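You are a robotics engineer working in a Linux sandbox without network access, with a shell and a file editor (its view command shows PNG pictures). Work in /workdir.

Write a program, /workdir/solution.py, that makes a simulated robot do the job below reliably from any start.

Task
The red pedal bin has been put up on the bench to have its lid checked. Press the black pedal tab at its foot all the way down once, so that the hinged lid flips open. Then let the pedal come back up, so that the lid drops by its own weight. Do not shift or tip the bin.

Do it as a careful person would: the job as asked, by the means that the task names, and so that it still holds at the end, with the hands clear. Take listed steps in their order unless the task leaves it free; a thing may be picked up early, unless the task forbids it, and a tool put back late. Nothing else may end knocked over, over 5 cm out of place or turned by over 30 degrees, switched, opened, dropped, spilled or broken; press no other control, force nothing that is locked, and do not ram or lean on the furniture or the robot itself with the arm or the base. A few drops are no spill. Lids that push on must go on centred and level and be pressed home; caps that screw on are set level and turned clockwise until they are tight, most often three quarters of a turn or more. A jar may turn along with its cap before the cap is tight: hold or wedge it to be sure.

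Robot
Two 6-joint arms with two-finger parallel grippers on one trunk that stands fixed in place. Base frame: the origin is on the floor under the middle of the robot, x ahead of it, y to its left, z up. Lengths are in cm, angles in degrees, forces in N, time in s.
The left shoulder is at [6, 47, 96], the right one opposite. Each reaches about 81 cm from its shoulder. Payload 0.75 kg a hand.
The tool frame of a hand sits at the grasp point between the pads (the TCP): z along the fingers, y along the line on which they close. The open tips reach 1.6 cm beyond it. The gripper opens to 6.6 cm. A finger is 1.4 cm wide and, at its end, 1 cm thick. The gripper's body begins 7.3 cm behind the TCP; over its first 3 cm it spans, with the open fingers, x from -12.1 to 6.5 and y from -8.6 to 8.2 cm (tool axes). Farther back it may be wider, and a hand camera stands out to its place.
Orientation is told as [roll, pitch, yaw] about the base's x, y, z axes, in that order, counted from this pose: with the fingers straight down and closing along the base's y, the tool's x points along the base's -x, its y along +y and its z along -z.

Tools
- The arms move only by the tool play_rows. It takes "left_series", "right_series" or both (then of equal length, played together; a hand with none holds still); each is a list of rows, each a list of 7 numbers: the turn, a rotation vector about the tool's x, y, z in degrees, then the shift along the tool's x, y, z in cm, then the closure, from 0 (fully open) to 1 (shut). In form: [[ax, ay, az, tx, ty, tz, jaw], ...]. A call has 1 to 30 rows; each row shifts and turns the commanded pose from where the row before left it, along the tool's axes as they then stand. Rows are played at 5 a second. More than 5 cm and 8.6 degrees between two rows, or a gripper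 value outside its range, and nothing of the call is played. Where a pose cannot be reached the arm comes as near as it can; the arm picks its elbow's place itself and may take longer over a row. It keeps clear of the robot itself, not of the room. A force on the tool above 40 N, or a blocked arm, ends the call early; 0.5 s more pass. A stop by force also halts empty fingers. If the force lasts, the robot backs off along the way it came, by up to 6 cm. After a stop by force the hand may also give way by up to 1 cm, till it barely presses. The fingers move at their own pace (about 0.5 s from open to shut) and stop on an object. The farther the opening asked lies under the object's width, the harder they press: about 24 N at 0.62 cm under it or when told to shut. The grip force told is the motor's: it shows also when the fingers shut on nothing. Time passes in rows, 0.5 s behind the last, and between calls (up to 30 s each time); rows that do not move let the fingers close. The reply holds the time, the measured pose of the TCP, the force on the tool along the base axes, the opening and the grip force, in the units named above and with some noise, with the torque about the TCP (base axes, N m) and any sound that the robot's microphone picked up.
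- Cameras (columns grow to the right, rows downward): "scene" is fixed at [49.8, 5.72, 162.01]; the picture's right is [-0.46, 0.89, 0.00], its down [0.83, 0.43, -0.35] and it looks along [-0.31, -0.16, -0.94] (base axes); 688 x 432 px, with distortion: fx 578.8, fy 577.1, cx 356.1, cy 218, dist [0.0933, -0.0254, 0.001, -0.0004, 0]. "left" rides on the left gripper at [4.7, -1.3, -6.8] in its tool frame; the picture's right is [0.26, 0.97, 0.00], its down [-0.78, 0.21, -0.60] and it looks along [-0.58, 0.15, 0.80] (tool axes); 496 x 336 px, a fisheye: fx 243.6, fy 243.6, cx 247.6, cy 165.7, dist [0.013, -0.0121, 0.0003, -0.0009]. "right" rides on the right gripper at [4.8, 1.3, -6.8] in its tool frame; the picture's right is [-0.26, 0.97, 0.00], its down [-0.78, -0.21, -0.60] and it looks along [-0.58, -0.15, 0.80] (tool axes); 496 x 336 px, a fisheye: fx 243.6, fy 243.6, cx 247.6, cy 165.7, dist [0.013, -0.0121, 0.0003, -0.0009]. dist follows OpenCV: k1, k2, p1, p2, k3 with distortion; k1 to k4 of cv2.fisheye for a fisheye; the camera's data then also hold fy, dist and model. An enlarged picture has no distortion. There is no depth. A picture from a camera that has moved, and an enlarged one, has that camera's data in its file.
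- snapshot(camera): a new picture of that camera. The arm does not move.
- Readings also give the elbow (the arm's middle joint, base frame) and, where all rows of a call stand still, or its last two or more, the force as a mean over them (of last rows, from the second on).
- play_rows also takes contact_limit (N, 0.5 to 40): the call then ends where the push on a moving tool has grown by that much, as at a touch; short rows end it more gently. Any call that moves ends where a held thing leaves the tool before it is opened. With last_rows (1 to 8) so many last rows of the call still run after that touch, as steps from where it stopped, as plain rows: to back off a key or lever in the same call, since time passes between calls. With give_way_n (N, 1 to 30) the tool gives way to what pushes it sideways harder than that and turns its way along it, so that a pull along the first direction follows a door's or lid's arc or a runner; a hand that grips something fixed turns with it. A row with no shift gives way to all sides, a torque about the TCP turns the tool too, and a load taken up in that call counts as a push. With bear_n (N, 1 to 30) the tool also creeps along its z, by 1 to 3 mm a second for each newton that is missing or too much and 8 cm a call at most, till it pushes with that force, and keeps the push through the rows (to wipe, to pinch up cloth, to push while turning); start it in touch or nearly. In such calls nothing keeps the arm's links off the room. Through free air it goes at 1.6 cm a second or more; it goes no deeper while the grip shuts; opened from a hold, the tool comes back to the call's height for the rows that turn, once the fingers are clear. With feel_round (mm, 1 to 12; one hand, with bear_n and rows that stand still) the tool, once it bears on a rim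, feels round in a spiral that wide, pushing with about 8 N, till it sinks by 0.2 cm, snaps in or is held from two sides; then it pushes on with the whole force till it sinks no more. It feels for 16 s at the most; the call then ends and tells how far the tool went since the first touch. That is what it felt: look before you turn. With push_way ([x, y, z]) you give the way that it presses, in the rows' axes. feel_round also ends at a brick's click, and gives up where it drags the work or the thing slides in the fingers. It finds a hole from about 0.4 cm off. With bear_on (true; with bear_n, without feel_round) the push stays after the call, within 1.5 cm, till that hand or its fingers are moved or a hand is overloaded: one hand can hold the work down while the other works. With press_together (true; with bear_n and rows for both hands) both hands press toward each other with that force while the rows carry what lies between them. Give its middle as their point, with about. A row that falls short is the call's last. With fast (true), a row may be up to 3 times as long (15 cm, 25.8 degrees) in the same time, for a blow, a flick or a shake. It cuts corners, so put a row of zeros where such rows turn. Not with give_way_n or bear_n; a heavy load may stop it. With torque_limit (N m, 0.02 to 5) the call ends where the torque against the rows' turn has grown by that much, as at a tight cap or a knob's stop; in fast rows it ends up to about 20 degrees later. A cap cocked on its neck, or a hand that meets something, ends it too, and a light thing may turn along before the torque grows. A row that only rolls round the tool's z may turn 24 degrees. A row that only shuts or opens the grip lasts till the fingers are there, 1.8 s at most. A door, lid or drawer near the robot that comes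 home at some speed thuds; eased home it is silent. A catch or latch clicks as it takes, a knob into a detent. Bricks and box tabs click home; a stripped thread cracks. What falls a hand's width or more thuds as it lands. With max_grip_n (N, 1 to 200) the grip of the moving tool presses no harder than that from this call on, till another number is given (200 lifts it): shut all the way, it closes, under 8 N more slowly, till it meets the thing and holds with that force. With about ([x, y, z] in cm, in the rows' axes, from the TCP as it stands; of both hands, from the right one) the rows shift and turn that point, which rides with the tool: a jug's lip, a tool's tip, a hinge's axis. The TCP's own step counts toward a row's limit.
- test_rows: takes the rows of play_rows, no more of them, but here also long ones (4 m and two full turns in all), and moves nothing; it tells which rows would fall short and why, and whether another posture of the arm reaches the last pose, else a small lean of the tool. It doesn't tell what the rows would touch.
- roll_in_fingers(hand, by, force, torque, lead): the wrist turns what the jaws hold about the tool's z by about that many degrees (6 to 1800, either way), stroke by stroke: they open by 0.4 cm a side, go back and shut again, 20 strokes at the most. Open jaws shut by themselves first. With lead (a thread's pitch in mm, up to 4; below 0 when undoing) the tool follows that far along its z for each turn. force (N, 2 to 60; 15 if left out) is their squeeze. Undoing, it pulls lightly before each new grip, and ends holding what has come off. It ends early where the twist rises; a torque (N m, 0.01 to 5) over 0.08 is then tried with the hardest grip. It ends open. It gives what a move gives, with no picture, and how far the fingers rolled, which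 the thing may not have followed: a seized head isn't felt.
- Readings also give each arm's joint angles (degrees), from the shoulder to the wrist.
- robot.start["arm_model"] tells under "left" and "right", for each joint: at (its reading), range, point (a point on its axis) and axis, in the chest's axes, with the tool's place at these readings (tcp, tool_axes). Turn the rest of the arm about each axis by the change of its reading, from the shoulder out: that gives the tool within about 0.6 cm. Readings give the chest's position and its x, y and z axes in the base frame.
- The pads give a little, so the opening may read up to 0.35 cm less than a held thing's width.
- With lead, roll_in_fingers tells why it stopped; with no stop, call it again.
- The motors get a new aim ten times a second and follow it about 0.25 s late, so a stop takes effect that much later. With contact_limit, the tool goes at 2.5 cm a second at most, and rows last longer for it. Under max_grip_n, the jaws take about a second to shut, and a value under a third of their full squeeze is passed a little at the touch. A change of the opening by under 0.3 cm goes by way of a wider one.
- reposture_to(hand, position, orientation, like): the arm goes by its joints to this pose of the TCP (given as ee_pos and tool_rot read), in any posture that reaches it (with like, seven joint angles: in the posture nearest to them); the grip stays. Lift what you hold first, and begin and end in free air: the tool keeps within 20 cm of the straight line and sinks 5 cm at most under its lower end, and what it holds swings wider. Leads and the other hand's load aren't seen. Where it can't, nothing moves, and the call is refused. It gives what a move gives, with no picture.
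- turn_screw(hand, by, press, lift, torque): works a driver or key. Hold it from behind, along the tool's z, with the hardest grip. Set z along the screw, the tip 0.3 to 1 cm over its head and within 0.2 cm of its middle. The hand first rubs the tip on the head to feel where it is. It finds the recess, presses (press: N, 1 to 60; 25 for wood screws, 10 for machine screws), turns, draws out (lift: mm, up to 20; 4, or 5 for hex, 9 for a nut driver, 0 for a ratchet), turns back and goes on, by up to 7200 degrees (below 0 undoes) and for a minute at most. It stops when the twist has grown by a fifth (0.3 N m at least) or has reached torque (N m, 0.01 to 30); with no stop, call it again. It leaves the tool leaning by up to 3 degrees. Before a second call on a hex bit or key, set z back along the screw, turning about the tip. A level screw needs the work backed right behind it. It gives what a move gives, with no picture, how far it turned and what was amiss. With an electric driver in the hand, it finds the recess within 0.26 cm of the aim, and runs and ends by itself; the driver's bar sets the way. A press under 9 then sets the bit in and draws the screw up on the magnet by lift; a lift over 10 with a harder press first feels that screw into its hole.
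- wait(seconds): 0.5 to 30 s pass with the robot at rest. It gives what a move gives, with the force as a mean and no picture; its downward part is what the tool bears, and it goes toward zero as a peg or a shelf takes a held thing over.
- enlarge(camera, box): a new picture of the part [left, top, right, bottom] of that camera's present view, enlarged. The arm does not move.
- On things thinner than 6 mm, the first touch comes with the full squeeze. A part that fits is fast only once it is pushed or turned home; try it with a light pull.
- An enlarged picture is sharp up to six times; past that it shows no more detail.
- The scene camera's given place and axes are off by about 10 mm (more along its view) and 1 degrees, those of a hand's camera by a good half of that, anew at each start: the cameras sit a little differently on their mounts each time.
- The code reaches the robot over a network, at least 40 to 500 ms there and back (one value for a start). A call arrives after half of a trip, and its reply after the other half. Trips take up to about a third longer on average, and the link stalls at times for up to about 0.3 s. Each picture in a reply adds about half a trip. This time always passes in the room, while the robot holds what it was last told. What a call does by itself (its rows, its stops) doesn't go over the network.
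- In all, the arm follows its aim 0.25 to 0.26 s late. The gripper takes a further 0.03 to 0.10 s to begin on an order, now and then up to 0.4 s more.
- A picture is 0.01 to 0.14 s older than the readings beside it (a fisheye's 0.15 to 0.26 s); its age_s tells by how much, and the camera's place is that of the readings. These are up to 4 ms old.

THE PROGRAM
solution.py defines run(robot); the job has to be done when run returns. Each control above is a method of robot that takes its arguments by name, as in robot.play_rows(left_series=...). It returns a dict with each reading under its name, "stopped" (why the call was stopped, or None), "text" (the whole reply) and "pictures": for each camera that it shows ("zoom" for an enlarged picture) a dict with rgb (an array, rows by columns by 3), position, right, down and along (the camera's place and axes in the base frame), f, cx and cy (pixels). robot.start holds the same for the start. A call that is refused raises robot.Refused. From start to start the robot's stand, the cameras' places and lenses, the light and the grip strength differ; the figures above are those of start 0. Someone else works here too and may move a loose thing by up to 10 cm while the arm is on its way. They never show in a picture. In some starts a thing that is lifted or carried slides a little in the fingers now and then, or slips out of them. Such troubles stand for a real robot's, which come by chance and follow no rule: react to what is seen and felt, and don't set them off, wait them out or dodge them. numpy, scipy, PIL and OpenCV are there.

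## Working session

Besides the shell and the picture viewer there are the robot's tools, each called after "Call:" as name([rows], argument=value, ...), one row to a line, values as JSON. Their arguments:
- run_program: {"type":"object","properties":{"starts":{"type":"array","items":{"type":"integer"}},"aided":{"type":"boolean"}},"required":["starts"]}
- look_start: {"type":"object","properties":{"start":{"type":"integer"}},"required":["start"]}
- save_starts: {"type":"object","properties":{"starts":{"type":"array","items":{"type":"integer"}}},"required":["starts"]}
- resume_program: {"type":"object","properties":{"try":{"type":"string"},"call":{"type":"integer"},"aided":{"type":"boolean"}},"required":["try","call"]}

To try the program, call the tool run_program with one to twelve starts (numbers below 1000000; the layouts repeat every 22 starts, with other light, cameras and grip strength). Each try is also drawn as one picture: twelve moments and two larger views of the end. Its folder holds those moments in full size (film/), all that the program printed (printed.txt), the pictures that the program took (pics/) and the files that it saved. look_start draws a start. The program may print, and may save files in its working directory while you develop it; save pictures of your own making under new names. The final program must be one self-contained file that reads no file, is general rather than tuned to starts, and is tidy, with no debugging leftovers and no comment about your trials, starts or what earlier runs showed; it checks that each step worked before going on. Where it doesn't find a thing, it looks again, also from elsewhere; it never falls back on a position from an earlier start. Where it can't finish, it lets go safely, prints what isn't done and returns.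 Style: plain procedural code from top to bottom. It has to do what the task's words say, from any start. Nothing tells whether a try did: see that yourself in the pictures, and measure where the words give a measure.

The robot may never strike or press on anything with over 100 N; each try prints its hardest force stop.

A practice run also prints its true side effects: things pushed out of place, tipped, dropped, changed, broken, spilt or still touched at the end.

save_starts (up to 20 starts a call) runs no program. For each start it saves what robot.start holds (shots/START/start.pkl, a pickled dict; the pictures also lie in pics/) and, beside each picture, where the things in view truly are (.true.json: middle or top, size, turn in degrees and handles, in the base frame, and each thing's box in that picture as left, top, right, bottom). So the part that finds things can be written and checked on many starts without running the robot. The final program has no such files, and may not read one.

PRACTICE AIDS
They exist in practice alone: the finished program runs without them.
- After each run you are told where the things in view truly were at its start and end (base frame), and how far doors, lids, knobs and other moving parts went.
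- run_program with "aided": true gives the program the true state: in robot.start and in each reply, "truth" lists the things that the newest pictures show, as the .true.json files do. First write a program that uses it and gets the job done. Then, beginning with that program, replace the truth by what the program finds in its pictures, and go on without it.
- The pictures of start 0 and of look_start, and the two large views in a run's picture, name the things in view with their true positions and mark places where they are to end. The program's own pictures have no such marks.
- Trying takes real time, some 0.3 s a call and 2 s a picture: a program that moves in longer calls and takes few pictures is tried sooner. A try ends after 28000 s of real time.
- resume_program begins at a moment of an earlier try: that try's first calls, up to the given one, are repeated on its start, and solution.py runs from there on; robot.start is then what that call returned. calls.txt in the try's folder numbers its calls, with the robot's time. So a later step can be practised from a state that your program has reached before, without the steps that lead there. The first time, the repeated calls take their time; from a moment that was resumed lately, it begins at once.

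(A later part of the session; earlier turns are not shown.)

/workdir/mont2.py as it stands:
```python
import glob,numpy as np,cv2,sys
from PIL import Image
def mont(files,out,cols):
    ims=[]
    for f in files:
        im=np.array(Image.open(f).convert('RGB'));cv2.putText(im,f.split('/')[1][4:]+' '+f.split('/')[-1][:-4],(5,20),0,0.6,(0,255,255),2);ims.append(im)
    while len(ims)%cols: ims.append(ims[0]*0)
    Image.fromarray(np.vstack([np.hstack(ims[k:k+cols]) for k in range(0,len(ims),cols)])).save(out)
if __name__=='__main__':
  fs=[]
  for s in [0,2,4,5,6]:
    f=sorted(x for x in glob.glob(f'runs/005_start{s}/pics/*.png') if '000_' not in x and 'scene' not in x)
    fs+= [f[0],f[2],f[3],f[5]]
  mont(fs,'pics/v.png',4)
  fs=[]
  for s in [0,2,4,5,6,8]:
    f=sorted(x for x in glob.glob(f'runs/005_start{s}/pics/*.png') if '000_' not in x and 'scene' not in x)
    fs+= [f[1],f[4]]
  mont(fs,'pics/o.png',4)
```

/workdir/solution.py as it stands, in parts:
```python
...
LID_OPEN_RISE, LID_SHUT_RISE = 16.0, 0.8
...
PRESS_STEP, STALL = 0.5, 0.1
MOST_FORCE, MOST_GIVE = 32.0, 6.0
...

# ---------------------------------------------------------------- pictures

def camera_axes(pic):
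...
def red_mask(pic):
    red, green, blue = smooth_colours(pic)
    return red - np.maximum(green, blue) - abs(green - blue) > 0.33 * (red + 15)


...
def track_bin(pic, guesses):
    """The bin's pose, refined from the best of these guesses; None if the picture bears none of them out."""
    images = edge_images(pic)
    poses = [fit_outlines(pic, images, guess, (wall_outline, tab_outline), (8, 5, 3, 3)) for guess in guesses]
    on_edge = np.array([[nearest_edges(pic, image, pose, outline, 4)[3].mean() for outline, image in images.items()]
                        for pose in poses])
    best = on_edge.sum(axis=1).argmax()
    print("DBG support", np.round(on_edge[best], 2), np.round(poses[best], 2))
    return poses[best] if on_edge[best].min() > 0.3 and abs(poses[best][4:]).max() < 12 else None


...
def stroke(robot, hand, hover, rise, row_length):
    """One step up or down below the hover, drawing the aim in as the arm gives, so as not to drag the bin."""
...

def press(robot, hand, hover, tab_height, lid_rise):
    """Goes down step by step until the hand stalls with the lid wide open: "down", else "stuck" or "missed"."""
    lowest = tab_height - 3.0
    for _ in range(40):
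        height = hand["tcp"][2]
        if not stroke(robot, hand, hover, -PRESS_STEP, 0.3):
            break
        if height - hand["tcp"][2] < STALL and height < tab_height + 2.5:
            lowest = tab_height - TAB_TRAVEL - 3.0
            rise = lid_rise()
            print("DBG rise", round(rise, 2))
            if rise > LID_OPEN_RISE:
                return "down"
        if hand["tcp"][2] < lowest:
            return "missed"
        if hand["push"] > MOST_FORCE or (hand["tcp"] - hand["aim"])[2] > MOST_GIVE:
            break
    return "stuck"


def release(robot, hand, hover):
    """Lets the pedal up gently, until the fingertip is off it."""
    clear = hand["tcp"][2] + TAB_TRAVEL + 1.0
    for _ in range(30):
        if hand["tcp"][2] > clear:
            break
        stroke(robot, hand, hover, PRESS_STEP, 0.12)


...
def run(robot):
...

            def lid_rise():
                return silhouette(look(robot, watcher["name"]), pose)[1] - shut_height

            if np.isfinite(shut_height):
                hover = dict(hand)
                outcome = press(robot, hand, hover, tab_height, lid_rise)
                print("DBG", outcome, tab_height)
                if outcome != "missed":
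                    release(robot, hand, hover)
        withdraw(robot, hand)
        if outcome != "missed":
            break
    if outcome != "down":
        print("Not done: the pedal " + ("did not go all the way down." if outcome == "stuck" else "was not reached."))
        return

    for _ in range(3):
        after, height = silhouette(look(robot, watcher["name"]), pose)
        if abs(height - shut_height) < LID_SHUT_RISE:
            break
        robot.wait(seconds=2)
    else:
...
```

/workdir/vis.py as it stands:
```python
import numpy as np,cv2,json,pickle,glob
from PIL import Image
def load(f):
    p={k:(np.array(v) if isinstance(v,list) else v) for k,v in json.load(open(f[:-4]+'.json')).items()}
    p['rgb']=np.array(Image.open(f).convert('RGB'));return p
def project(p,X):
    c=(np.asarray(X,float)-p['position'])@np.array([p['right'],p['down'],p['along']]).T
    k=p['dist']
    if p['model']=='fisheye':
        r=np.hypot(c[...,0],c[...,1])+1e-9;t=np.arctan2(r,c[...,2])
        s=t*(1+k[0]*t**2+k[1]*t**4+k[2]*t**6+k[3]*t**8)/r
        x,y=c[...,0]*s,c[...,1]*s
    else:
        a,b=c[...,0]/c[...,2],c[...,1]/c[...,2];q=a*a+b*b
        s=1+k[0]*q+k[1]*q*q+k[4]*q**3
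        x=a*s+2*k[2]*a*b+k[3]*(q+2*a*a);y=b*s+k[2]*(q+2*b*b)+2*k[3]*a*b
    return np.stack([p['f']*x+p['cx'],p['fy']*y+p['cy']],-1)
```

Call:
run_program(starts=[100,101,102])

```text
start 100: the program ran to its end; ended at 86 s after 58 calls; force stops 0; side effects: none; picture: runs/006_start100/film.png
truly, at the start (base frame, cm): rag bin pedal middle [48.0, -5.0, 85.9], turned to -0.0 degrees (shut 0.0, open 6.0); rag bin middle [63.0, -5.0, 99.2], turned -90.0 degrees; rag bin lid middle [62.9, -5.0, 118.3], turned to -0.0 degrees (shut 0.0, open 94.0); oiling sponge middle [50.5, -55.0, 83.6]
truly, at the end (base frame, cm): rag bin pedal middle [48.0, -5.0, 85.9], turned to -0.0 degrees (shut 0.0, open 6.0); rag bin lid middle [62.9, -5.0, 118.3], turned to -0.0 degrees (shut 0.0, open 94.0); rag bin middle [63.0, -5.0, 99.2], turned -90.0 degrees
truly, parts that move: rag bin pedal turns from 0 (shut) to 6 (open) degrees: -0 at the start, -0 to 6.5 on the way, -0 at the end; rag bin lid turns from 0 (shut) to 94 (open) degrees: -0 at the start, -0 to 41.6 on the way, -0 at the end
2 87.81] [0.24 0.2  1.4 ] [0.2, 4.5, 9.3] None 
DBG rise -0.02
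DBG right 38.5 [47.22 -5.3  87.71] [0.38 0.33 1.8 ] [1.2, 5.3, 14.3] None 
DBG right 39.7 [47.22 -5.33 87.55] [0.48 0.4  2.14] [-0.2, 3.9, 15.6] None 
DBG right 40.8 [47.21 -5.34 87.37] [0.54 0.47 2.46] [1.0, 3.6, 16.7] None 
DBG right 42.0 [47.21 -5.34 87.21] [0.62 0.54 2.8 ] [-2.4, -0.1, 17.6] None 
DBG right 43.1 [47.21 -5.36 86.82] [0.7  0.6  2.91] [1.1, 1.7, 18.3] None 
DBG right 44.3 [47.23 -5.38 86.27] [0.74 0.61 2.86] [3.1, 4.5, 16.6] None 
DBG right 45.4 [47.25 -5.4  85.57] [0.75 0.58 2.66] [4.4, 7.0, 14.0] None 
DBG right 46.6 [47.28 -5.41 84.99] [0.73 0.52 2.58] [0.9, 3.1, 14.5] None 
DBG right 47.8 [47.3  -5.4  84.97] [0.74 0.51 3.06] [-7.3, -8.2, 20.6] None 
DBG rise 18.82
DBG down 88.38413973022926
DBG right 50.0 [47.29 -5.4  84.98] [0.84 0.62 2.57] [2.5, 6.3, 15.1] None 
DBG right 51.7 [47.26 -5.4  85.  ] [0.69 0.51 2.09] [-2.9, -5.5, 9.4] None 
DBG right 53.5 [47.19 -5.44 85.01] [0.51 0.36 1.6 ] [-1.5, -3.7, 7.2] None 
DBG right 55.4 [47.07 -5.52 84.98] [0.28 0.16 1.07] [-7.7, -12.1, 6.3] None 
DBG right 57.1 [47.06 -5.51 85.03] [0.15 0.05 0.62] [-11.0, -13.3, 3.9] None 
DBG right 59.1 [47.04 -5.47 85.17] [ 0.02 -0.02  0.26] [-10.6, -13.0, 3.3] None 
DBG right 60.8 [47.08 -5.44 85.38] [-0.02 -0.07 -0.03] [-8.9, -11.8, 1.4] None 
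DBG right 62.5 [47.16 -5.31 85.72] [-0.01 -0.01 -0.19] [-7.9, -9.7, 2.1] None 
DBG right 64.3 [47.17 -5.28 85.86] [-0.04 -0.02 -0.55] [-3.9, -3.9, -0.7] None 
DBG right 66.0 [47.17 -5.21 86.11] [-0.12 -0.03 -0.8 ] [-4.9, -3.6, -0.6] None 
DBG right 67.9 [47.26 -5.15 86.79] [-0.09 -0.03 -0.62] [-1.6, -0.7, -0.2] None 
DBG right 69.6 [47.31 -5.11 87.84] [ 0.    0.05 -0.07] [-4.4, -5.1, 1.1] None THUD
DBG right 71.4 [47.29 -5.11 87.86] [ 0.11  0.18 -0.55] [6.7, 9.3, -1.2] None 
DBG right 73.2 [47.15 -5.21 87.87] [-0.14 -0.03 -1.04] [-2.0, -3.1, -4.0] None 
DBG right 75.0 [47.24 -5.12 88.33] [-0.16 -0.06 -1.08] [-4.6, -7.0, -4.4] None 
DBG right 76.7 [47.22 -5.17 88.36] [-0.19 -0.12 -1.55] [-4.4, -4.9, -5.7] None 
DBG right 78.5 [47.33 -5.07 88.81] [-0.19 -0.13 -1.6 ] [-4.5, -3.9, -6.1] None 
DBG right 80.4 [47.32 -5.06 89.  ] [-0.21 -0.13 -1.91] [-1.7, -2.0, -7.5] None 
DBG right 82.6 [44.38 -5.74 94.16] [ 0.27  0.06 -1.6 ] [12.4, 16.6, -3.2] None 
DBG right 85.1 [ 28.15 -11.89 106.66] [ 0.15  0.11 -1.34] [1.2, 1.1, -8.0] None 
DBG end -0.024502408663764186 0.04778353483016695
Done: the pedal went all the way down once, the lid opened and has dropped shut.

start 101: the program ran to its end; ended at 90 s after 58 calls; force stops 0; side effects: none; picture: runs/006_start101/film.png
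truly, at the start (base frame, cm): rag bin pedal middle [48.0, 0.0, 85.9], turned to -0.0 degrees (shut 0.0, open 6.0); rag bin lid middle [62.9, 0.0, 118.3], turned to -0.0 degrees (shut 0.0, open 94.0); rag bin middle [63.0, 0.0, 99.2], turned -90.0 degrees
truly, at the end (base frame, cm): rag bin pedal middle [48.0, 0.0, 85.9], turned to -0.0 degrees (shut 0.0, open 6.0); rag bin lid middle [62.9, 0.0, 118.3], turned to -0.0 degrees (shut 0.0, open 94.0); rag bin middle [63.0, 0.0, 99.2], turned -90.0 degrees
truly, parts that move: rag bin pedal turns from 0 (shut) to 6 (open) degrees: -0 at the start, -0 to 6.5 on the way, -0 at the end; rag bin lid turns from 0 (shut) to 94 (open) degrees: -0 at the start, -0 to 38.9 on the way, -0 at the end
5  -0.43 87.8 ] [0.28 0.38 1.66] [1.6, 5.3, 14.3] None 
DBG rise -0.09
DBG right 40.1 [47.49 -0.45 87.56] [0.36 0.47 1.92] [4.1, 8.5, 13.9] None 
DBG right 41.4 [47.52 -0.46 87.43] [0.45 0.52 2.29] [0.8, 3.5, 15.0] None 
DBG right 42.6 [47.51 -0.49 87.18] [0.52 0.58 2.54] [5.3, 8.3, 15.8] None 
DBG right 43.9 [47.53 -0.47 86.99] [0.6  0.67 2.85] [1.2, 2.0, 16.3] None 
DBG right 45.1 [47.52 -0.51 86.67] [0.66 0.7  3.03] [4.7, 6.2, 15.6] None 
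DBG right 46.4 [47.55 -0.5  86.19] [0.73 0.76 3.05] [5.6, 7.0, 14.4] None 
DBG right 47.6 [47.57 -0.52 85.58] [0.75 0.74 2.94] [7.9, 9.5, 13.5] None 
DBG right 48.9 [47.48 -0.61 84.97] [0.64 0.62 2.83] [0.2, 1.4, 15.4] None 
DBG right 50.1 [47.5  -0.6  84.95] [0.63 0.61 3.31] [-8.1, -10.6, 20.2] None 
DBG rise 18.09
DBG down 87.44056471200787
DBG right 52.5 [47.5  -0.6  84.95] [0.74 0.73 2.81] [3.7, 5.3, 17.4] None 
DBG right 54.4 [47.48 -0.6  84.97] [0.61 0.6  2.33] [-5.5, -9.7, 10.4] None 
DBG right 56.3 [47.44 -0.6  84.98] [0.46 0.48 1.84] [-5.1, -10.2, 7.8] None 
DBG right 58.2 [47.38 -0.64 84.99] [0.29 0.32 1.35] [-5.4, -10.8, 5.3] None 
DBG right 60.0 [47.32 -0.69 85.  ] [0.13 0.15 0.86] [-8.2, -14.4, 3.8] None 
DBG right 61.9 [47.27 -0.69 85.06] [-0.03  0.03  0.42] [-6.4, -11.5, 2.1] None 
DBG right 63.8 [47.34 -0.54 85.49] [-0.06  0.07  0.35] [-9.3, -15.1, 3.3] None 
DBG right 65.6 [47.32 -0.55 85.6 ] [-0.09  0.05 -0.04] [-4.4, -7.3, 0.8] None 
DBG right 67.5 [47.3  -0.55 85.81] [-0.2  -0.05 -0.33] [-5.3, -6.9, 0.9] None 
DBG right 69.4 [47.41 -0.41 86.23] [-0.15  0.02 -0.41] [-6.3, -7.5, 1.3] None 
DBG right 71.3 [47.45 -0.32 86.82] [-0.13  0.09 -0.32] [0.3, 2.1, 2.9] None 
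DBG right 73.2 [47.45 -0.31 87.71] [-0.11  0.12  0.07] [-4.9, -7.1, 3.6] None 
DBG right 75.0 [47.44 -0.31 87.82] [-0.03  0.22 -0.32] [6.2, 6.5, 0.3] None THUD
DBG right 76.8 [47.33 -0.4  87.84] [-0.23  0.03 -0.8 ] [-3.9, -6.4, -3.1] None 
DBG right 78.7 [47.3  -0.45 88.01] [-0.36 -0.14 -1.13] [-5.4, -8.5, -4.2] None 
DBG right 80.5 [47.35 -0.36 88.4 ] [-0.39 -0.13 -1.24] [-5.9, -7.7, -4.4] None 
DBG right 82.4 [47.36 -0.32 88.68] [-0.4  -0.12 -1.46] [-4.5, -5.1, -5.2] None 
DBG right 84.2 [47.47 -0.19 89.2 ] [-0.34 -0.04 -1.44] [-4.5, -7.4, -4.8] None 
DBG right 86.7 [44.5  -0.99 93.72] [ 0.1   0.08 -1.78] [11.8, 17.7, -2.0] None 
DBG right 89.5 [ 28.15 -11.59 107.46] [ 0.15  0.41 -0.54] [5.9, 14.0, 3.8] None 
DBG end -0.03515714536797532 0.047323506594259115
Done: the pedal went all the way down once, the lid opened and has dropped shut.

start 102: the program ran to its end; ended at 82 s after 56 calls; force stops 0; side effects: none; picture: runs/006_start102/film.png
truly, at the start (base frame, cm): rag bin pedal middle [48.0, 0.0, 85.9], turned to -0.0 degrees (shut 0.0, open 6.0); rag bin middle [63.0, 0.0, 99.2], turned -90.0 degrees; rag bin lid middle [62.9, 0.0, 118.3], turned to -0.0 degrees (shut 0.0, open 94.0); oiling sponge middle [50.5, -50.0, 83.6]; open oil tin middle [61.5, -49.0, 84.0], turned -90.0 degrees
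truly, at the end (base frame, cm): rag bin pedal middle [48.0, 0.0, 85.9], turned to -0.0 degrees (shut 0.0, open 6.0); rag bin lid middle [62.9, 0.0, 118.3], turned to -0.0 degrees (shut 0.0, open 94.0); rag bin middle [63.0, 0.0, 99.2], turned -90.0 degrees
truly, parts that move: rag bin pedal turns from 0 (shut) to 6 (open) degrees: -0 at the start, -0 to 6.5 on the way, -0 at the end; rag bin lid turns from 0 (shut) to 94 (open) degrees: -0 at the start, -0 to 43.3 on the way, -0 at the end
 [48.46 -1.99 87.5 ] [0.16 0.19 1.4 ] [1.0, 3.1, 9.2] None 
DBG rise -0.03
DBG right 35.6 [48.51 -1.99 87.39] [0.33 0.31 1.79] [4.0, 8.4, 13.4] None 
DBG right 36.8 [48.49 -2.01 87.24] [0.4  0.38 2.14] [3.8, 8.5, 15.1] None 
DBG right 37.9 [48.52 -2.03 87.06] [0.5  0.45 2.46] [1.5, 4.4, 15.1] None 
DBG right 39.0 [48.52 -2.03 86.88] [0.58 0.52 2.78] [1.6, 2.5, 16.2] None 
DBG right 40.2 [48.55 -2.06 86.68] [0.68 0.57 3.08] [0.3, 2.1, 17.9] None 
DBG right 41.3 [48.58 -2.08 86.29] [0.78 0.62 3.19] [2.3, 2.6, 17.7] None 
DBG right 42.5 [48.62 -2.1  85.5 ] [0.84 0.63 2.9 ] [4.4, 5.2, 16.1] None 
DBG right 43.6 [48.66 -2.11 84.75] [0.82 0.55 2.65] [5.9, 5.8, 12.8] None 
DBG right 44.8 [48.68 -2.1  84.73] [0.78 0.5  3.13] [-6.6, -8.3, 18.2] None 
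DBG rise 19.0
DBG down 87.01183416399462
DBG right 46.9 [48.68 -2.11 84.72] [0.89 0.6  2.62] [4.7, 6.1, 14.1] None 
DBG right 48.6 [48.66 -2.11 84.74] [0.75 0.48 2.14] [0.7, -4.6, 9.0] None 
DBG right 50.3 [48.5  -2.17 84.74] [0.48 0.31 1.64] [-6.9, -12.0, 6.7] None 
DBG right 52.0 [48.42 -2.21 84.72] [0.29 0.15 1.12] [-8.9, -13.9, 5.2] None 
DBG right 53.8 [48.38 -2.19 84.83] [0.13 0.04 0.73] [-11.7, -16.9, 4.7] None 
DBG right 55.6 [48.39 -2.11 85.05] [0.06 0.03 0.45] [-9.9, -13.7, 4.0] None 
DBG right 57.3 [48.4  -2.07 85.24] [0.   0.   0.14] [-8.7, -12.3, 2.8] None 
DBG right 59.1 [48.39 -2.05 85.37] [-0.08 -0.05 -0.23] [-7.0, -9.5, 0.4] None 
DBG right 60.8 [48.43 -1.96 85.72] [-0.12 -0.05 -0.38] [-6.3, -8.1, 0.4] None 
DBG right 62.5 [48.44 -1.9  86.  ] [-0.15 -0.03 -0.6 ] [-5.3, -4.7, 1.4] None 
DBG right 64.2 [48.54 -1.81 86.55] [-0.1   0.01 -0.55] [-4.9, -4.9, 1.5] None 
DBG right 66.0 [48.58 -1.75 87.48] [-0.04  0.08 -0.12] [-3.7, -4.7, -0.5] None THUD
DBG right 67.7 [48.55 -1.78 87.49] [ 0.02  0.15 -0.61] [-1.8, -2.3, -3.2] None 
DBG right 69.4 [48.49 -1.84 87.65] [-0.15 -0.02 -0.95] [-6.8, -8.2, -5.1] None 
DBG right 71.2 [48.57 -1.81 87.96] [-0.14 -0.08 -1.14] [-5.5, -7.3, -3.8] None 
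DBG right 72.9 [48.65 -1.77 88.3 ] [-0.11 -0.08 -1.3 ] [-3.6, -4.9, -4.3] None 
DBG right 74.7 [48.64 -1.82 88.54] [-0.15 -0.17 -1.56] [-2.7, -3.9, -6.3] None 
DBG right 76.5 [48.73 -1.64 89.05] [-0.12 -0.05 -1.55] [-4.2, -4.7, -6.2] None 
DBG right 78.6 [45.73 -2.14 93.69] [ 0.34  0.12 -1.77] [13.5, 19.0, -2.6] None 
DBG right 81.4 [ 28.28 -11.65 107.19] [ 0.28  0.35 -0.81] [7.5, 14.2, 3.5] None 
DBG end 0.01850848043333997 0.026916143469882515
Done: the pedal went all the way down once, the lid opened and has dropped shut.
```

View /workdir/runs/006_start100/film.png

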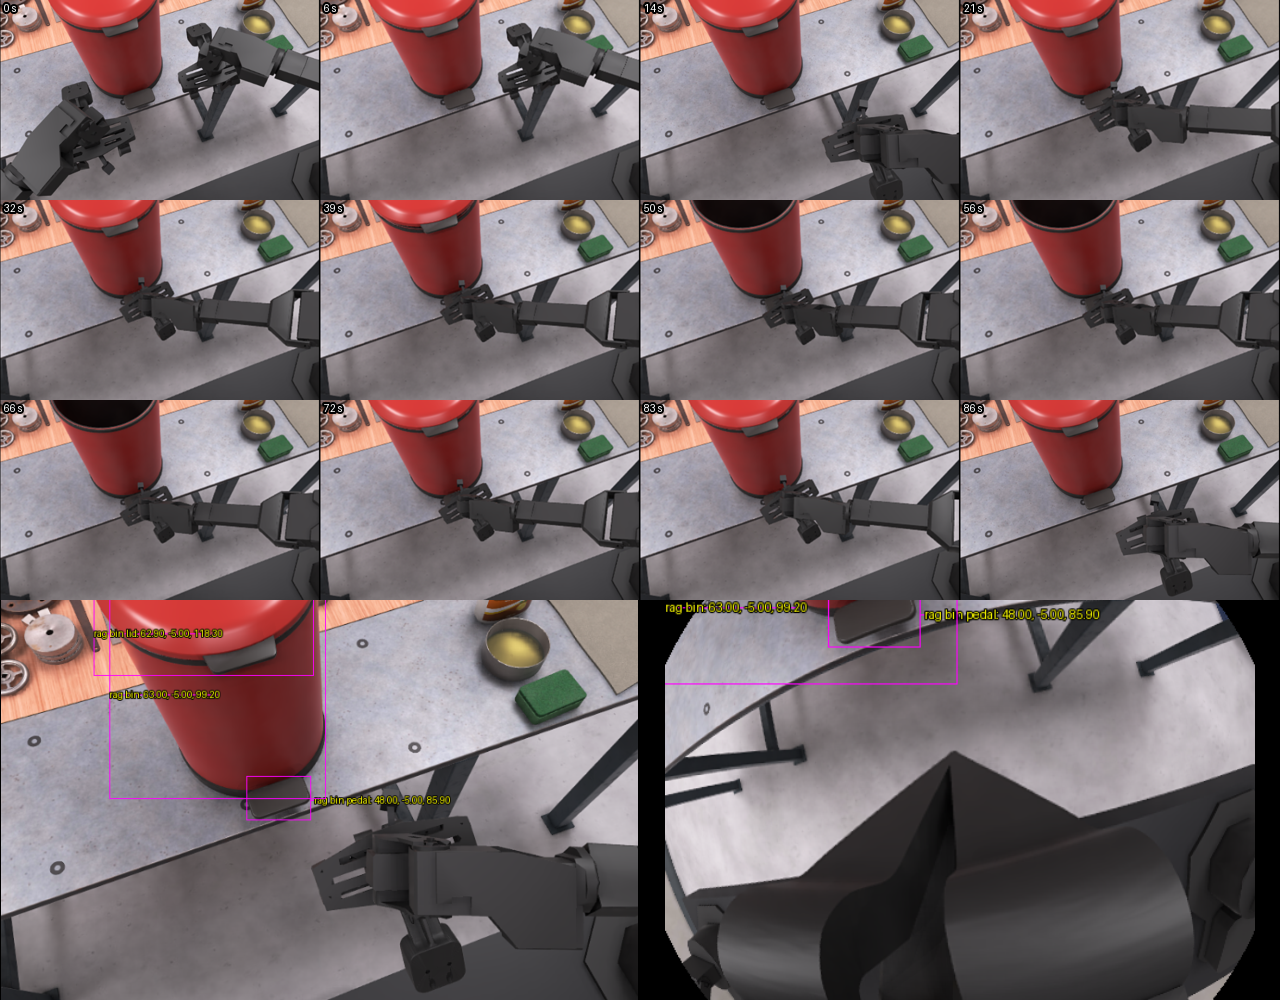

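```bash
cd /workdir; for s in 100 101 102; do echo == $s; head -32 runs/006_start$s/printed.txt; ls runs/006_start$s/pics | grep png | tr '\n' ' '; done
```

```text
== 100
DBG place [65. -6. 84.]
DBG left 3.2 [ 25.21  27.78 109.78] [ 0.21 -0.22 -0.22] [7.4, -7.9, 4.9] None 
DBG left 5.9 [ 28.08  33.27 112.05] [0.08 0.27 0.05] [8.1, -2.0, 6.6] None 
DBG right 7.9 [ 25.24 -15.88 107.02] [ 0.24  0.12 -0.98] [1.3, 0.6, -7.5] None 
DBG right 11.0 [ 25.1  -15.84 107.3 ] [ 0.1   0.16 -0.7 ] [1.1, 0.4, -3.2] None 
DBG right 14.2 [ 25.06 -15.73 107.53] [ 0.06  0.27 -0.47] [5.5, 14.1, 5.6] None 
DBG place [65. -6. 84.]
DBG left 16.3 [ 28.05  33.33 111.99] [ 0.05  0.33 -0.01] [5.3, -2.2, 2.7] None 
DBG right 18.9 [ 36.42  -8.94 102.47] [-0.32 -0.05  0.81] [-1.0, -0.6, 5.6] None 
DBG support [0.7  0.92] [ 6.233e+01 -5.590e+00  8.557e+01  8.700e-01  1.050e+00 -7.000e-02]
DBG right 21.3 [41.45 -7.29 95.03] [-0.3  -0.24  0.38] [-8.7, -12.9, -1.0] None 
DBG support [0.53 0.93] [62.64 -5.33 85.91  0.72  1.55  0.32]
DBG tip [1.4 4.9] 45 107
DBG way 5.37 1.61 -6.74
DBG right 24.5 [46.88 -5.6  91.7 ] [-0.21 -0.23  0.29] [-11.3, -13.4, 1.4] None 
DBG support [0.8  0.53] [62.79 -5.37 86.15  0.63  1.57  0.18]
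DBG tip [-0.4  3.5] 45 108
DBG way -0.08 -0.07 -3.32
DBG right 26.5 [47.03 -5.39 91.56] [-0.06 -0.02  0.65] [-1.4, -0.6, 3.9] None 
DBG right 27.7 [47.07 -5.39 91.22] [0.06 0.07 0.81] [1.3, 2.0, 5.9] None 
DBG right 28.8 [47.06 -5.41 90.72] [0.09 0.08 0.81] [1.4, 1.4, 5.0] None 
DBG right 30.0 [47.06 -5.45 90.24] [0.09 0.04 0.83] [2.2, 2.4, 6.6] None 
DBG right 31.2 [47.06 -5.42 89.69] [0.09 0.08 0.78] [0.9, 1.0, 5.8] None 
DBG right 32.3 [47.05 -5.43 89.14] [0.07 0.06 0.73] [-1.0, -1.1, 5.3] None 
DBG right 33.5 [47.1  -5.34 88.69] [0.11 0.14 0.78] [2.0, 2.4, 6.6] None 
DBG right 34.6 [47.1  -5.35 88.28] [0.12 0.14 0.87] [1.8, 2.6, 5.9] None 
DBG right 35.8 [47.12 -5.36 87.84] [0.16 0.15 0.93] [1.2, 2.2, 6.4] None 
DBG right 37.0 [47.19 -5.32 87.81] [0.24 0.2  1.4 ] [0.2, 4.5, 9.3] None 
DBG rise -0.02
DBG right 38.5 [47.22 -5.3  87.71] [0.38 0.33 1.8 ] [1.2, 5.3, 14.3] None 
DBG right 39.7 [47.22 -5.33 87.55] [0.48 0.4  2.14] [-0.2, 3.9, 15.6] None 
DBG right 40.8 [47.21 -5.34 87.37] [0.54 0.47 2.46] [1.0, 3.6, 16.7] None 
000_left.png 000_right.png 000_scene.png 008_scene.png 009_left.png 011_right.png 013_right.png 016_right.png 018_right.png 019_left.png 032_left.png 044_left.png 072_left.png == 101
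DBG place [63.  0. 84.]
DBG left 3.1 [ 25.09  27.67 109.96] [ 0.09 -0.33 -0.04] [7.7, -8.9, 5.5] None 
DBG left 5.8 [ 27.98  33.15 111.87] [-0.02  0.15 -0.13] [6.5, -3.7, 7.1] None 
DBG right 7.5 [ 25.07 -15.79 107.45] [ 0.07  0.21 -0.55] [7.1, 14.0, 7.1] None 
DBG right 10.8 [ 25.11 -15.83 107.46] [ 0.11  0.17 -0.54] [6.2, 9.7, 3.6] None 
DBG right 14.0 [ 25.05 -15.87 107.53] [ 0.05  0.13 -0.47] [3.8, 13.4, 4.9] None 
DBG place [63.  0. 84.]
DBG left 16.6 [ 27.97  33.21 111.79] [-0.03  0.21 -0.21] [5.0, -2.9, 2.4] None 
DBG right 19.3 [ 34.49  -3.55 101.94] [-0.33 -0.32  0.28] [-5.5, -12.9, -0.8] None 
DBG support [0.58 0.9 ] [63.83 -1.18 85.69  1.25 -1.39 -2.72]
DBG right 22.4 [43.03 -3.02 94.35] [-0.24 -0.2   0.24] [-9.4, -13.5, -0.5] None 
DBG support [0.59 0.73] [63.24 -0.47 85.76  2.08 -0.92 -2.39]
DBG tip [2.5 7.2] 53 143
DBG way 4.24 2.1 -6.97
DBG right 25.5 [47.21 -0.64 90.9 ] [-0.22 -0.07  0.26] [-11.8, -17.3, -0.9] None 
DBG support [0.78 0.63] [63.37 -0.45 85.49  1.88  0.38 -2.93]
DBG tip [2.3 6.9] 53 143
DBG way 0.23 -0.17 -3.46
DBG right 27.9 [47.29 -0.57 90.52] [-0.14  0.    0.38] [-5.0, -5.5, 4.1] None 
DBG right 29.1 [47.33 -0.5  90.29] [-0.08  0.1   0.65] [2.3, 3.4, 5.7] None 
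DBG right 30.3 [47.29 -0.59 89.81] [-0.06  0.08  0.67] [2.3, 2.7, 5.3] None 
DBG right 31.6 [47.29 -0.55 89.37] [-0.05  0.12  0.73] [1.9, 2.9, 5.2] None 
DBG right 32.8 [47.29 -0.62 88.8 ] [-0.04  0.07  0.66] [1.3, 2.0, 5.7] None 
DBG right 34.1 [47.3  -0.63 88.21] [-0.04  0.04  0.57] [-2.7, -3.4, 4.1] None 
DBG right 35.4 [47.36 -0.57 87.84] [-0.    0.08  0.7 ] [-2.1, -1.8, 5.4] None 
DBG right 36.6 [47.46 -0.47 87.85] [0.12 0.21 1.21] [1.4, 5.0, 8.3] None 
DBG rise -0.06
DBG right 38.4 [47.5  -0.43 87.8 ] [0.28 0.38 1.66] [1.6, 5.3, 14.3] None 
DBG rise -0.09
DBG right 40.1 [47.49 -0.45 87.56] [0.36 0.47 1.92] [4.1, 8.5, 13.9] None 
DBG right 41.4 [47.52 -0.46 87.43] [0.45 0.52 2.29] [0.8, 3.5, 15.0] None 
DBG right 42.6 [47.51 -0.49 87.18] [0.52 0.58 2.54] [5.3, 8.3, 15.8] None 
000_left.png 000_right.png 000_scene.png 008_scene.png 009_left.png 011_right.png 013_right.png 016_right.png 019_right.png 020_left.png 030_left.png 033_left.png 045_left.png 073_left.png == 102
DBG place [63.  0. 86.]
DBG left 3.0 [ 25.32  27.66 109.73] [ 0.32 -0.34 -0.27] [9.5, -10.6, 5.7] None 
DBG left 5.5 [ 27.87  33.05 111.79] [-0.13  0.05 -0.21] [8.3, -0.7, 8.5] None 
DBG right 7.4 [ 25.14 -15.94 107.15] [ 0.14  0.06 -0.85] [2.9, 3.7, -5.7] None 
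DBG right 10.6 [ 25.   -15.94 107.36] [ 0.    0.06 -0.64] [4.0, 7.6, 1.1] None 
DBG right 13.7 [ 24.9  -15.79 107.41] [-0.1   0.21 -0.59] [4.1, 14.1, 5.5] None 
DBG place [61.  0. 86.]
DBG left 15.6 [ 27.84  33.19 111.89] [-0.16  0.19 -0.11] [-0.9, -3.5, -4.7] None 
DBG right 18.1 [ 32.54  -3.6  103.82] [-0.3  -0.28  0.16] [-4.4, -13.3, -2.3] None 
DBG support [0.59 0.88] [64.48 -3.89 84.58 -4.08  0.52 -0.39]
DBG right 21.4 [43.7  -3.8  93.93] [-0.18 -0.1   0.43] [-9.3, -15.3, -0.9] None 
DBG support [0.61 0.9 ] [64.16 -2.84 84.48 -3.79  2.33 -0.45]
DBG tip [-7.8 -0. ] 45 126
DBG way 4.43 1.97 -6.9
DBG right 24.2 [48.2  -2.17 90.39] [-0.23 -0.14  0.29] [-13.0, -14.9, 1.6] None 
DBG support [0.78 0.55] [64.11 -2.44 84.64 -3.89  2.37 -0.48]
DBG tip [-8.  0.] 46 126
DBG way -0.17 0.44 -3.38
DBG right 26.2 [48.27 -2.   89.99] [-0.16  0.03  0.39] [-10.3, -11.3, 2.6] None 
DBG right 27.3 [48.42 -1.88 89.85] [0.01 0.18 0.75] [-0.9, 1.6, 5.8] None 
DBG right 28.5 [48.39 -1.97 89.48] [0.06 0.17 0.88] [2.0, 2.9, 5.8] None 
DBG right 29.6 [48.38 -2.01 88.93] [0.08 0.16 0.83] [0.7, 1.9, 5.9] None 
DBG right 30.7 [48.35 -2.02 88.46] [0.04 0.14 0.86] [-0.4, 2.8, 4.9] None 
DBG right 31.9 [48.39 -1.96 87.94] [0.09 0.21 0.84] [0.9, 3.1, 5.7] None 
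DBG right 33.0 [48.39 -2.02 87.49] [0.08 0.14 0.89] [1.8, 3.7, 6.0] None 
DBG right 34.1 [48.46 -1.99 87.5 ] [0.16 0.19 1.4 ] [1.0, 3.1, 9.2] None 
DBG rise -0.03
DBG right 35.6 [48.51 -1.99 87.39] [0.33 0.31 1.79] [4.0, 8.4, 13.4] None 
DBG right 36.8 [48.49 -2.01 87.24] [0.4  0.38 2.14] [3.8, 8.5, 15.1] None 
DBG right 37.9 [48.52 -2.03 87.06] [0.5  0.45 2.46] [1.5, 4.4, 15.1] None 
DBG right 39.0 [48.52 -2.03 86.88] [0.58 0.52 2.78] [1.6, 2.5, 16.2] None 
DBG right 40.2 [48.55 -2.06 86.68] [0.68 0.57 3.08] [0.3, 2.1, 17.9] None 
000_left.png 000_right.png 000_scene.png 008_scene.png 009_left.png 011_right.png 013_right.png 016_right.png 018_right.png 019_left.png 030_left.png 042_left.png 069_left.png 
```

```bash
cd /workdir; python - <<'E'
from mont2 import mont
import glob
fs=[]
for s,l in ((100,['016_right','018_right','019_left','044_left']),(101,['016_right','019_right','020_left','045_left']),(102,['016_right','018_right','019_left','042_left'])):
    fs+=[f'runs/006_start{s}/pics/{k}.png' for k in l]
mont(fs,'pics/m1.png',4)
E
```

```text
(no output)
```

View /workdir/pics/m1.png

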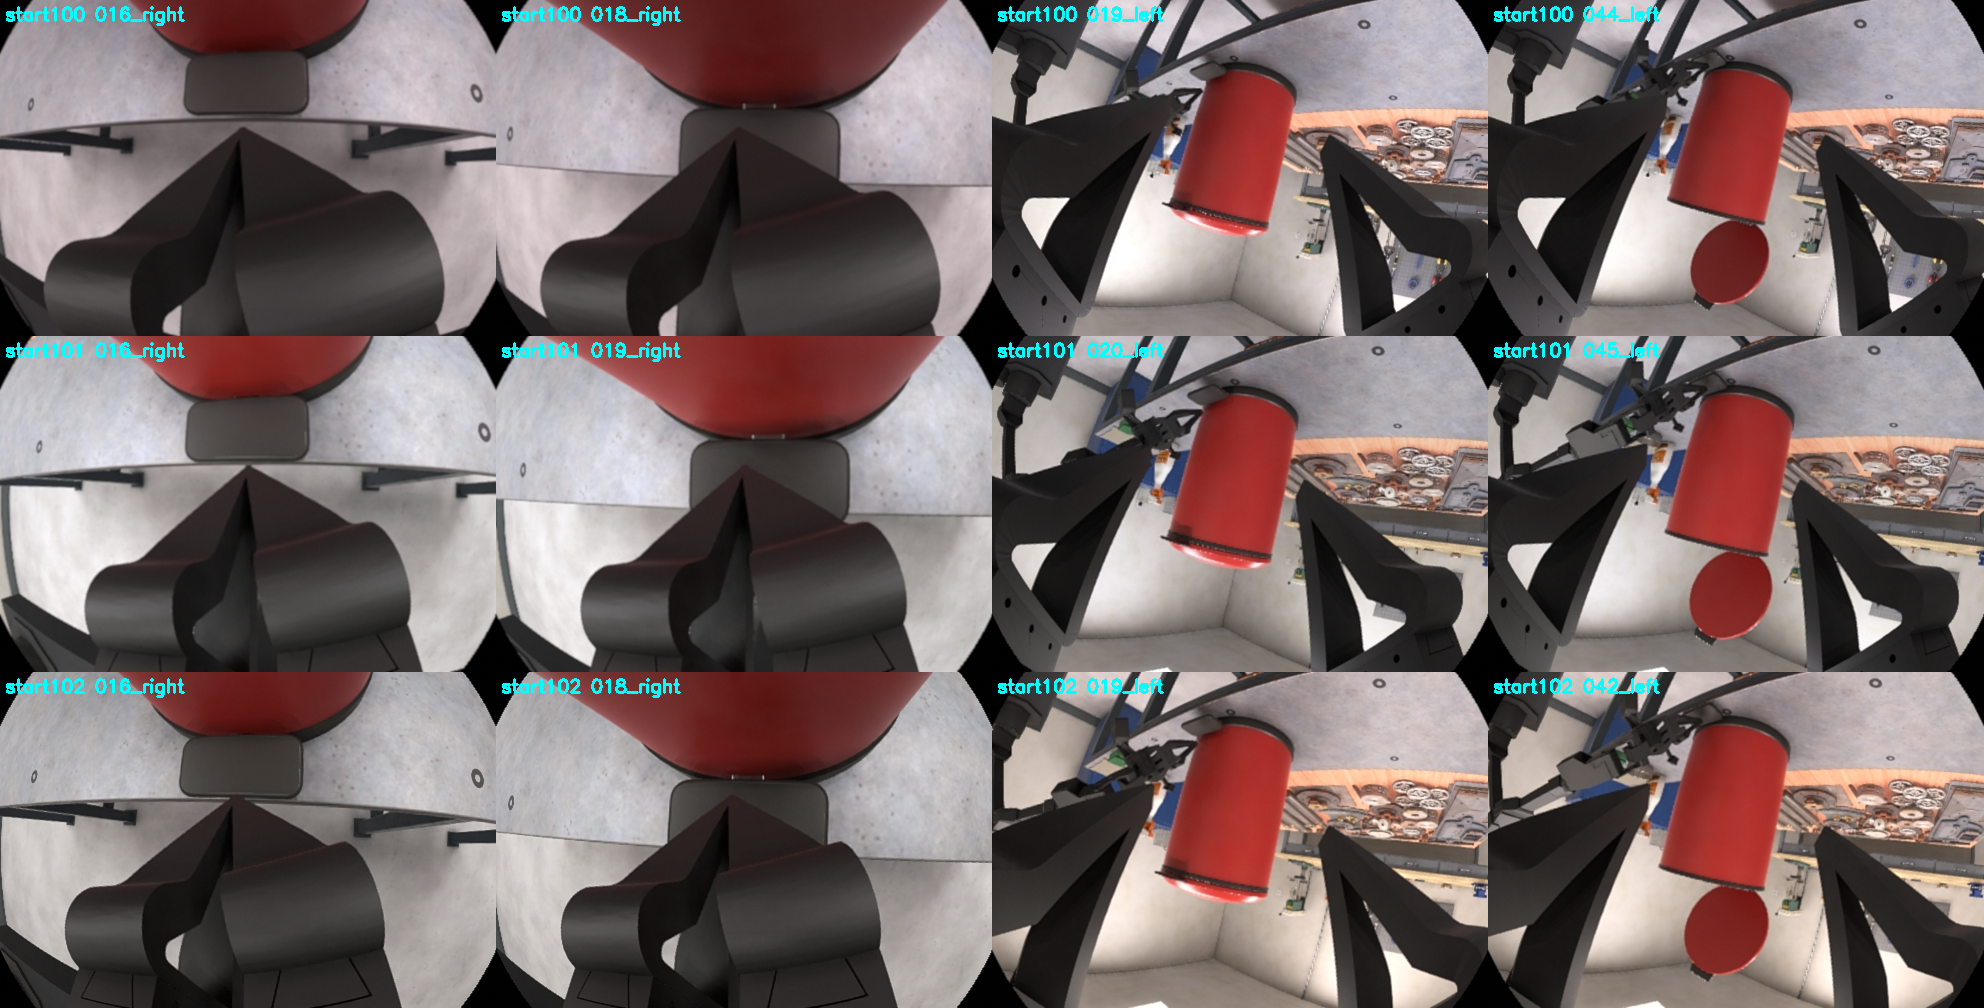

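```bash
cd /workdir; cat > lidang.py <<'E'
import solution as S,numpy as np,cv2,sys,glob
from vis import load
from scipy.optimize import minimize
from PIL import Image
def hull(p,P):
    m=np.zeros(p['rgb'].shape[:2],np.uint8)
    cv2.fillConvexPoly(m,cv2.convexHull(np.round(S.project(p,P)*16).astype(np.int32)),1,shift=4);return m>0
a=np.radians(np.arange(0,360,6));ring=np.c_[np.cos(a),np.sin(a),0*a]
def body(c): return np.vstack([ring*12.35+[c[0],c[1],c[2]-1.8],ring*12.35+[c[0],c[1],c[2]+29.0]])
def lid(c,t):
    t=np.radians(t);h=np.array([c[0]+12.9,c[1],c[2]+30.0]);q=ring*12.6+[-12.9,0,0]
    return h+np.c_[q[:,0]*np.cos(t),q[:,1],-q[:,0]*np.sin(t)]
def angle(f,c0):
    p=load(f);red=S.red_mask(p)
    def cost(v):
        m=hull(p,body(v[:3]))|hull(p,lid(v[:3],v[3]*5));return (m^red).sum()
    best=min((minimize(cost,np.r_[c0,t/5],method='Nelder-Mead',options=dict(initial_simplex=np.r_[c0,t/5]+np.r_[np.zeros((1,4)),np.eye(4)*2])) for t in (40,60,80)),key=lambda r:r.fun)
    return best.x[3]*5,best.x[:3],best.fun,p
if __name__=='__main__':
  ims=[]
  for f,c in (('runs/006_start100/pics/044_left.png',(63,-5,86.4)),('runs/006_start101/pics/045_left.png',(63,0,86.4)),('runs/006_start102/pics/042_left.png',(63,0,86.4))):
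    t,c,e,p=angle(f,c);print(f,round(t,1),c.round(1),e)
    im=cv2.resize(p['rgb'],None,fx=2,fy=2)
    for tt,col in ((t,(0,255,0)),(42,(0,0,255))):
        for u,v in S.project(p,lid(c,tt)): cv2.circle(im,(int(2*u),int(2*v)),2,col,-1)
    ims.append(im[:,250:750])
  Image.fromarray(np.hstack(ims)).save('pics/lid.png')
E
python lidang.py
```

```text
runs/006_start100/pics/044_left.png 62.1 [64.3 -3.7 86.6] 1119.0
runs/006_start101/pics/045_left.png 64.3 [63.8 -0.5 85.2] 975.0
runs/006_start102/pics/042_left.png 61.6 [61.  -1.1 85.3] 1095.0
```

View /workdir/pics/lid.png

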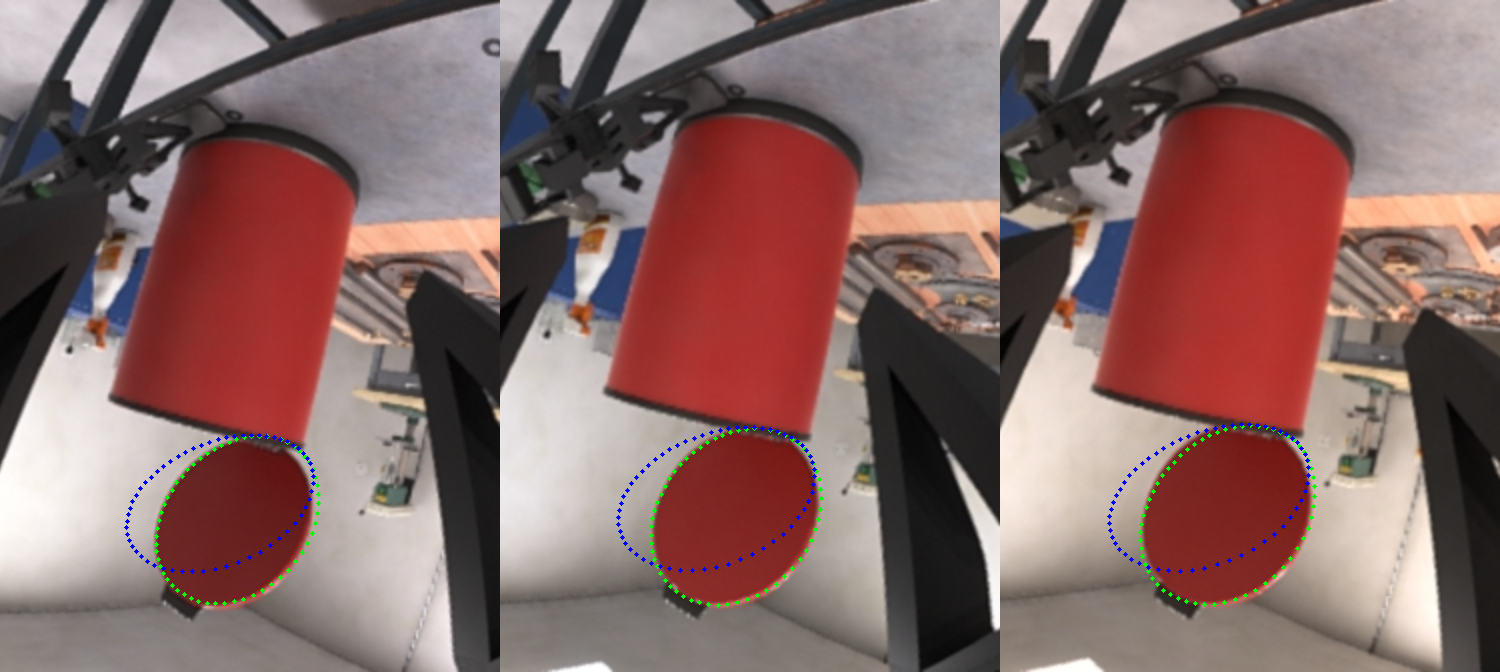

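```bash
cd /workdir; python - <<'E'
s=open('solution.py').read()
old=s[s.index('def press(robot'):s.index('def release(robot')]
new='''def press(robot, hand, hover, tab_height, lid_rise):
    """Goes down step by step until the hand stalls with the lid wide open.

    Tells how far the pedal went: "down", "partly", or "missed" if the lid stayed shut.
    """
    for _ in range(40):
        height = hand["tcp"][2]
        if not stroke(robot, hand, hover, -PRESS_STEP, 0.3):
            break
        if hand["tcp"][2] < tab_height - 2.0:
            rise = lid_rise()
            print("DBG rise", round(rise, 2))
            if rise > LID_OPEN_RISE and height - hand["tcp"][2] < STALL:
                return "down"
            if rise < LID_SHUT_RISE:
                break
        if hand["push"] > MOST_FORCE or (hand["tcp"] - hand["aim"])[2] > MOST_GIVE:
            break
    return "missed" if lid_rise() < LID_SHUT_RISE else "partly"


'''
new=new.replace('''        if hand["tcp"][2] < tab_height - 2.0:
            rise = lid_rise()
            print("DBG rise", round(rise, 2))
            if rise > LID_OPEN_RISE and height - hand["tcp"][2] < STALL:
                return "down"
            if rise < LID_SHUT_RISE:
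                break
''','''        stalled, too_deep = height - hand["tcp"][2] < STALL, hand["tcp"][2] < tab_height - 2.5
        if stalled or too_deep:
            rise = lid_rise()
            print("DBG rise", round(rise, 2))
            if stalled and rise > LID_OPEN_RISE:
                return "down"
            if too_deep and rise < LID_SHUT_RISE:
                break
''')
s=s.replace(old,new)
s=s.replace('''                if outcome != "missed":
                    release(robot, hand, hover)
''','''                release(robot, hand, hover)
''')
s=s.replace('if outcome == "stuck" else','if outcome == "partly" else')
s=s.replace('print("DBG','dbg("DBG')
s=s.replace('''# ---------------------------------------------------------------- pictures
''','''def dbg(*a): print(*a, file=open("dbg.txt", "a"))  # DBG
# ---------------------------------------------------------------- pictures
''')
open('solution.py','w').write(s)
E
grep -n "DBG" solution.py | wc -l; python -c "import solution"
```

```text
10
```

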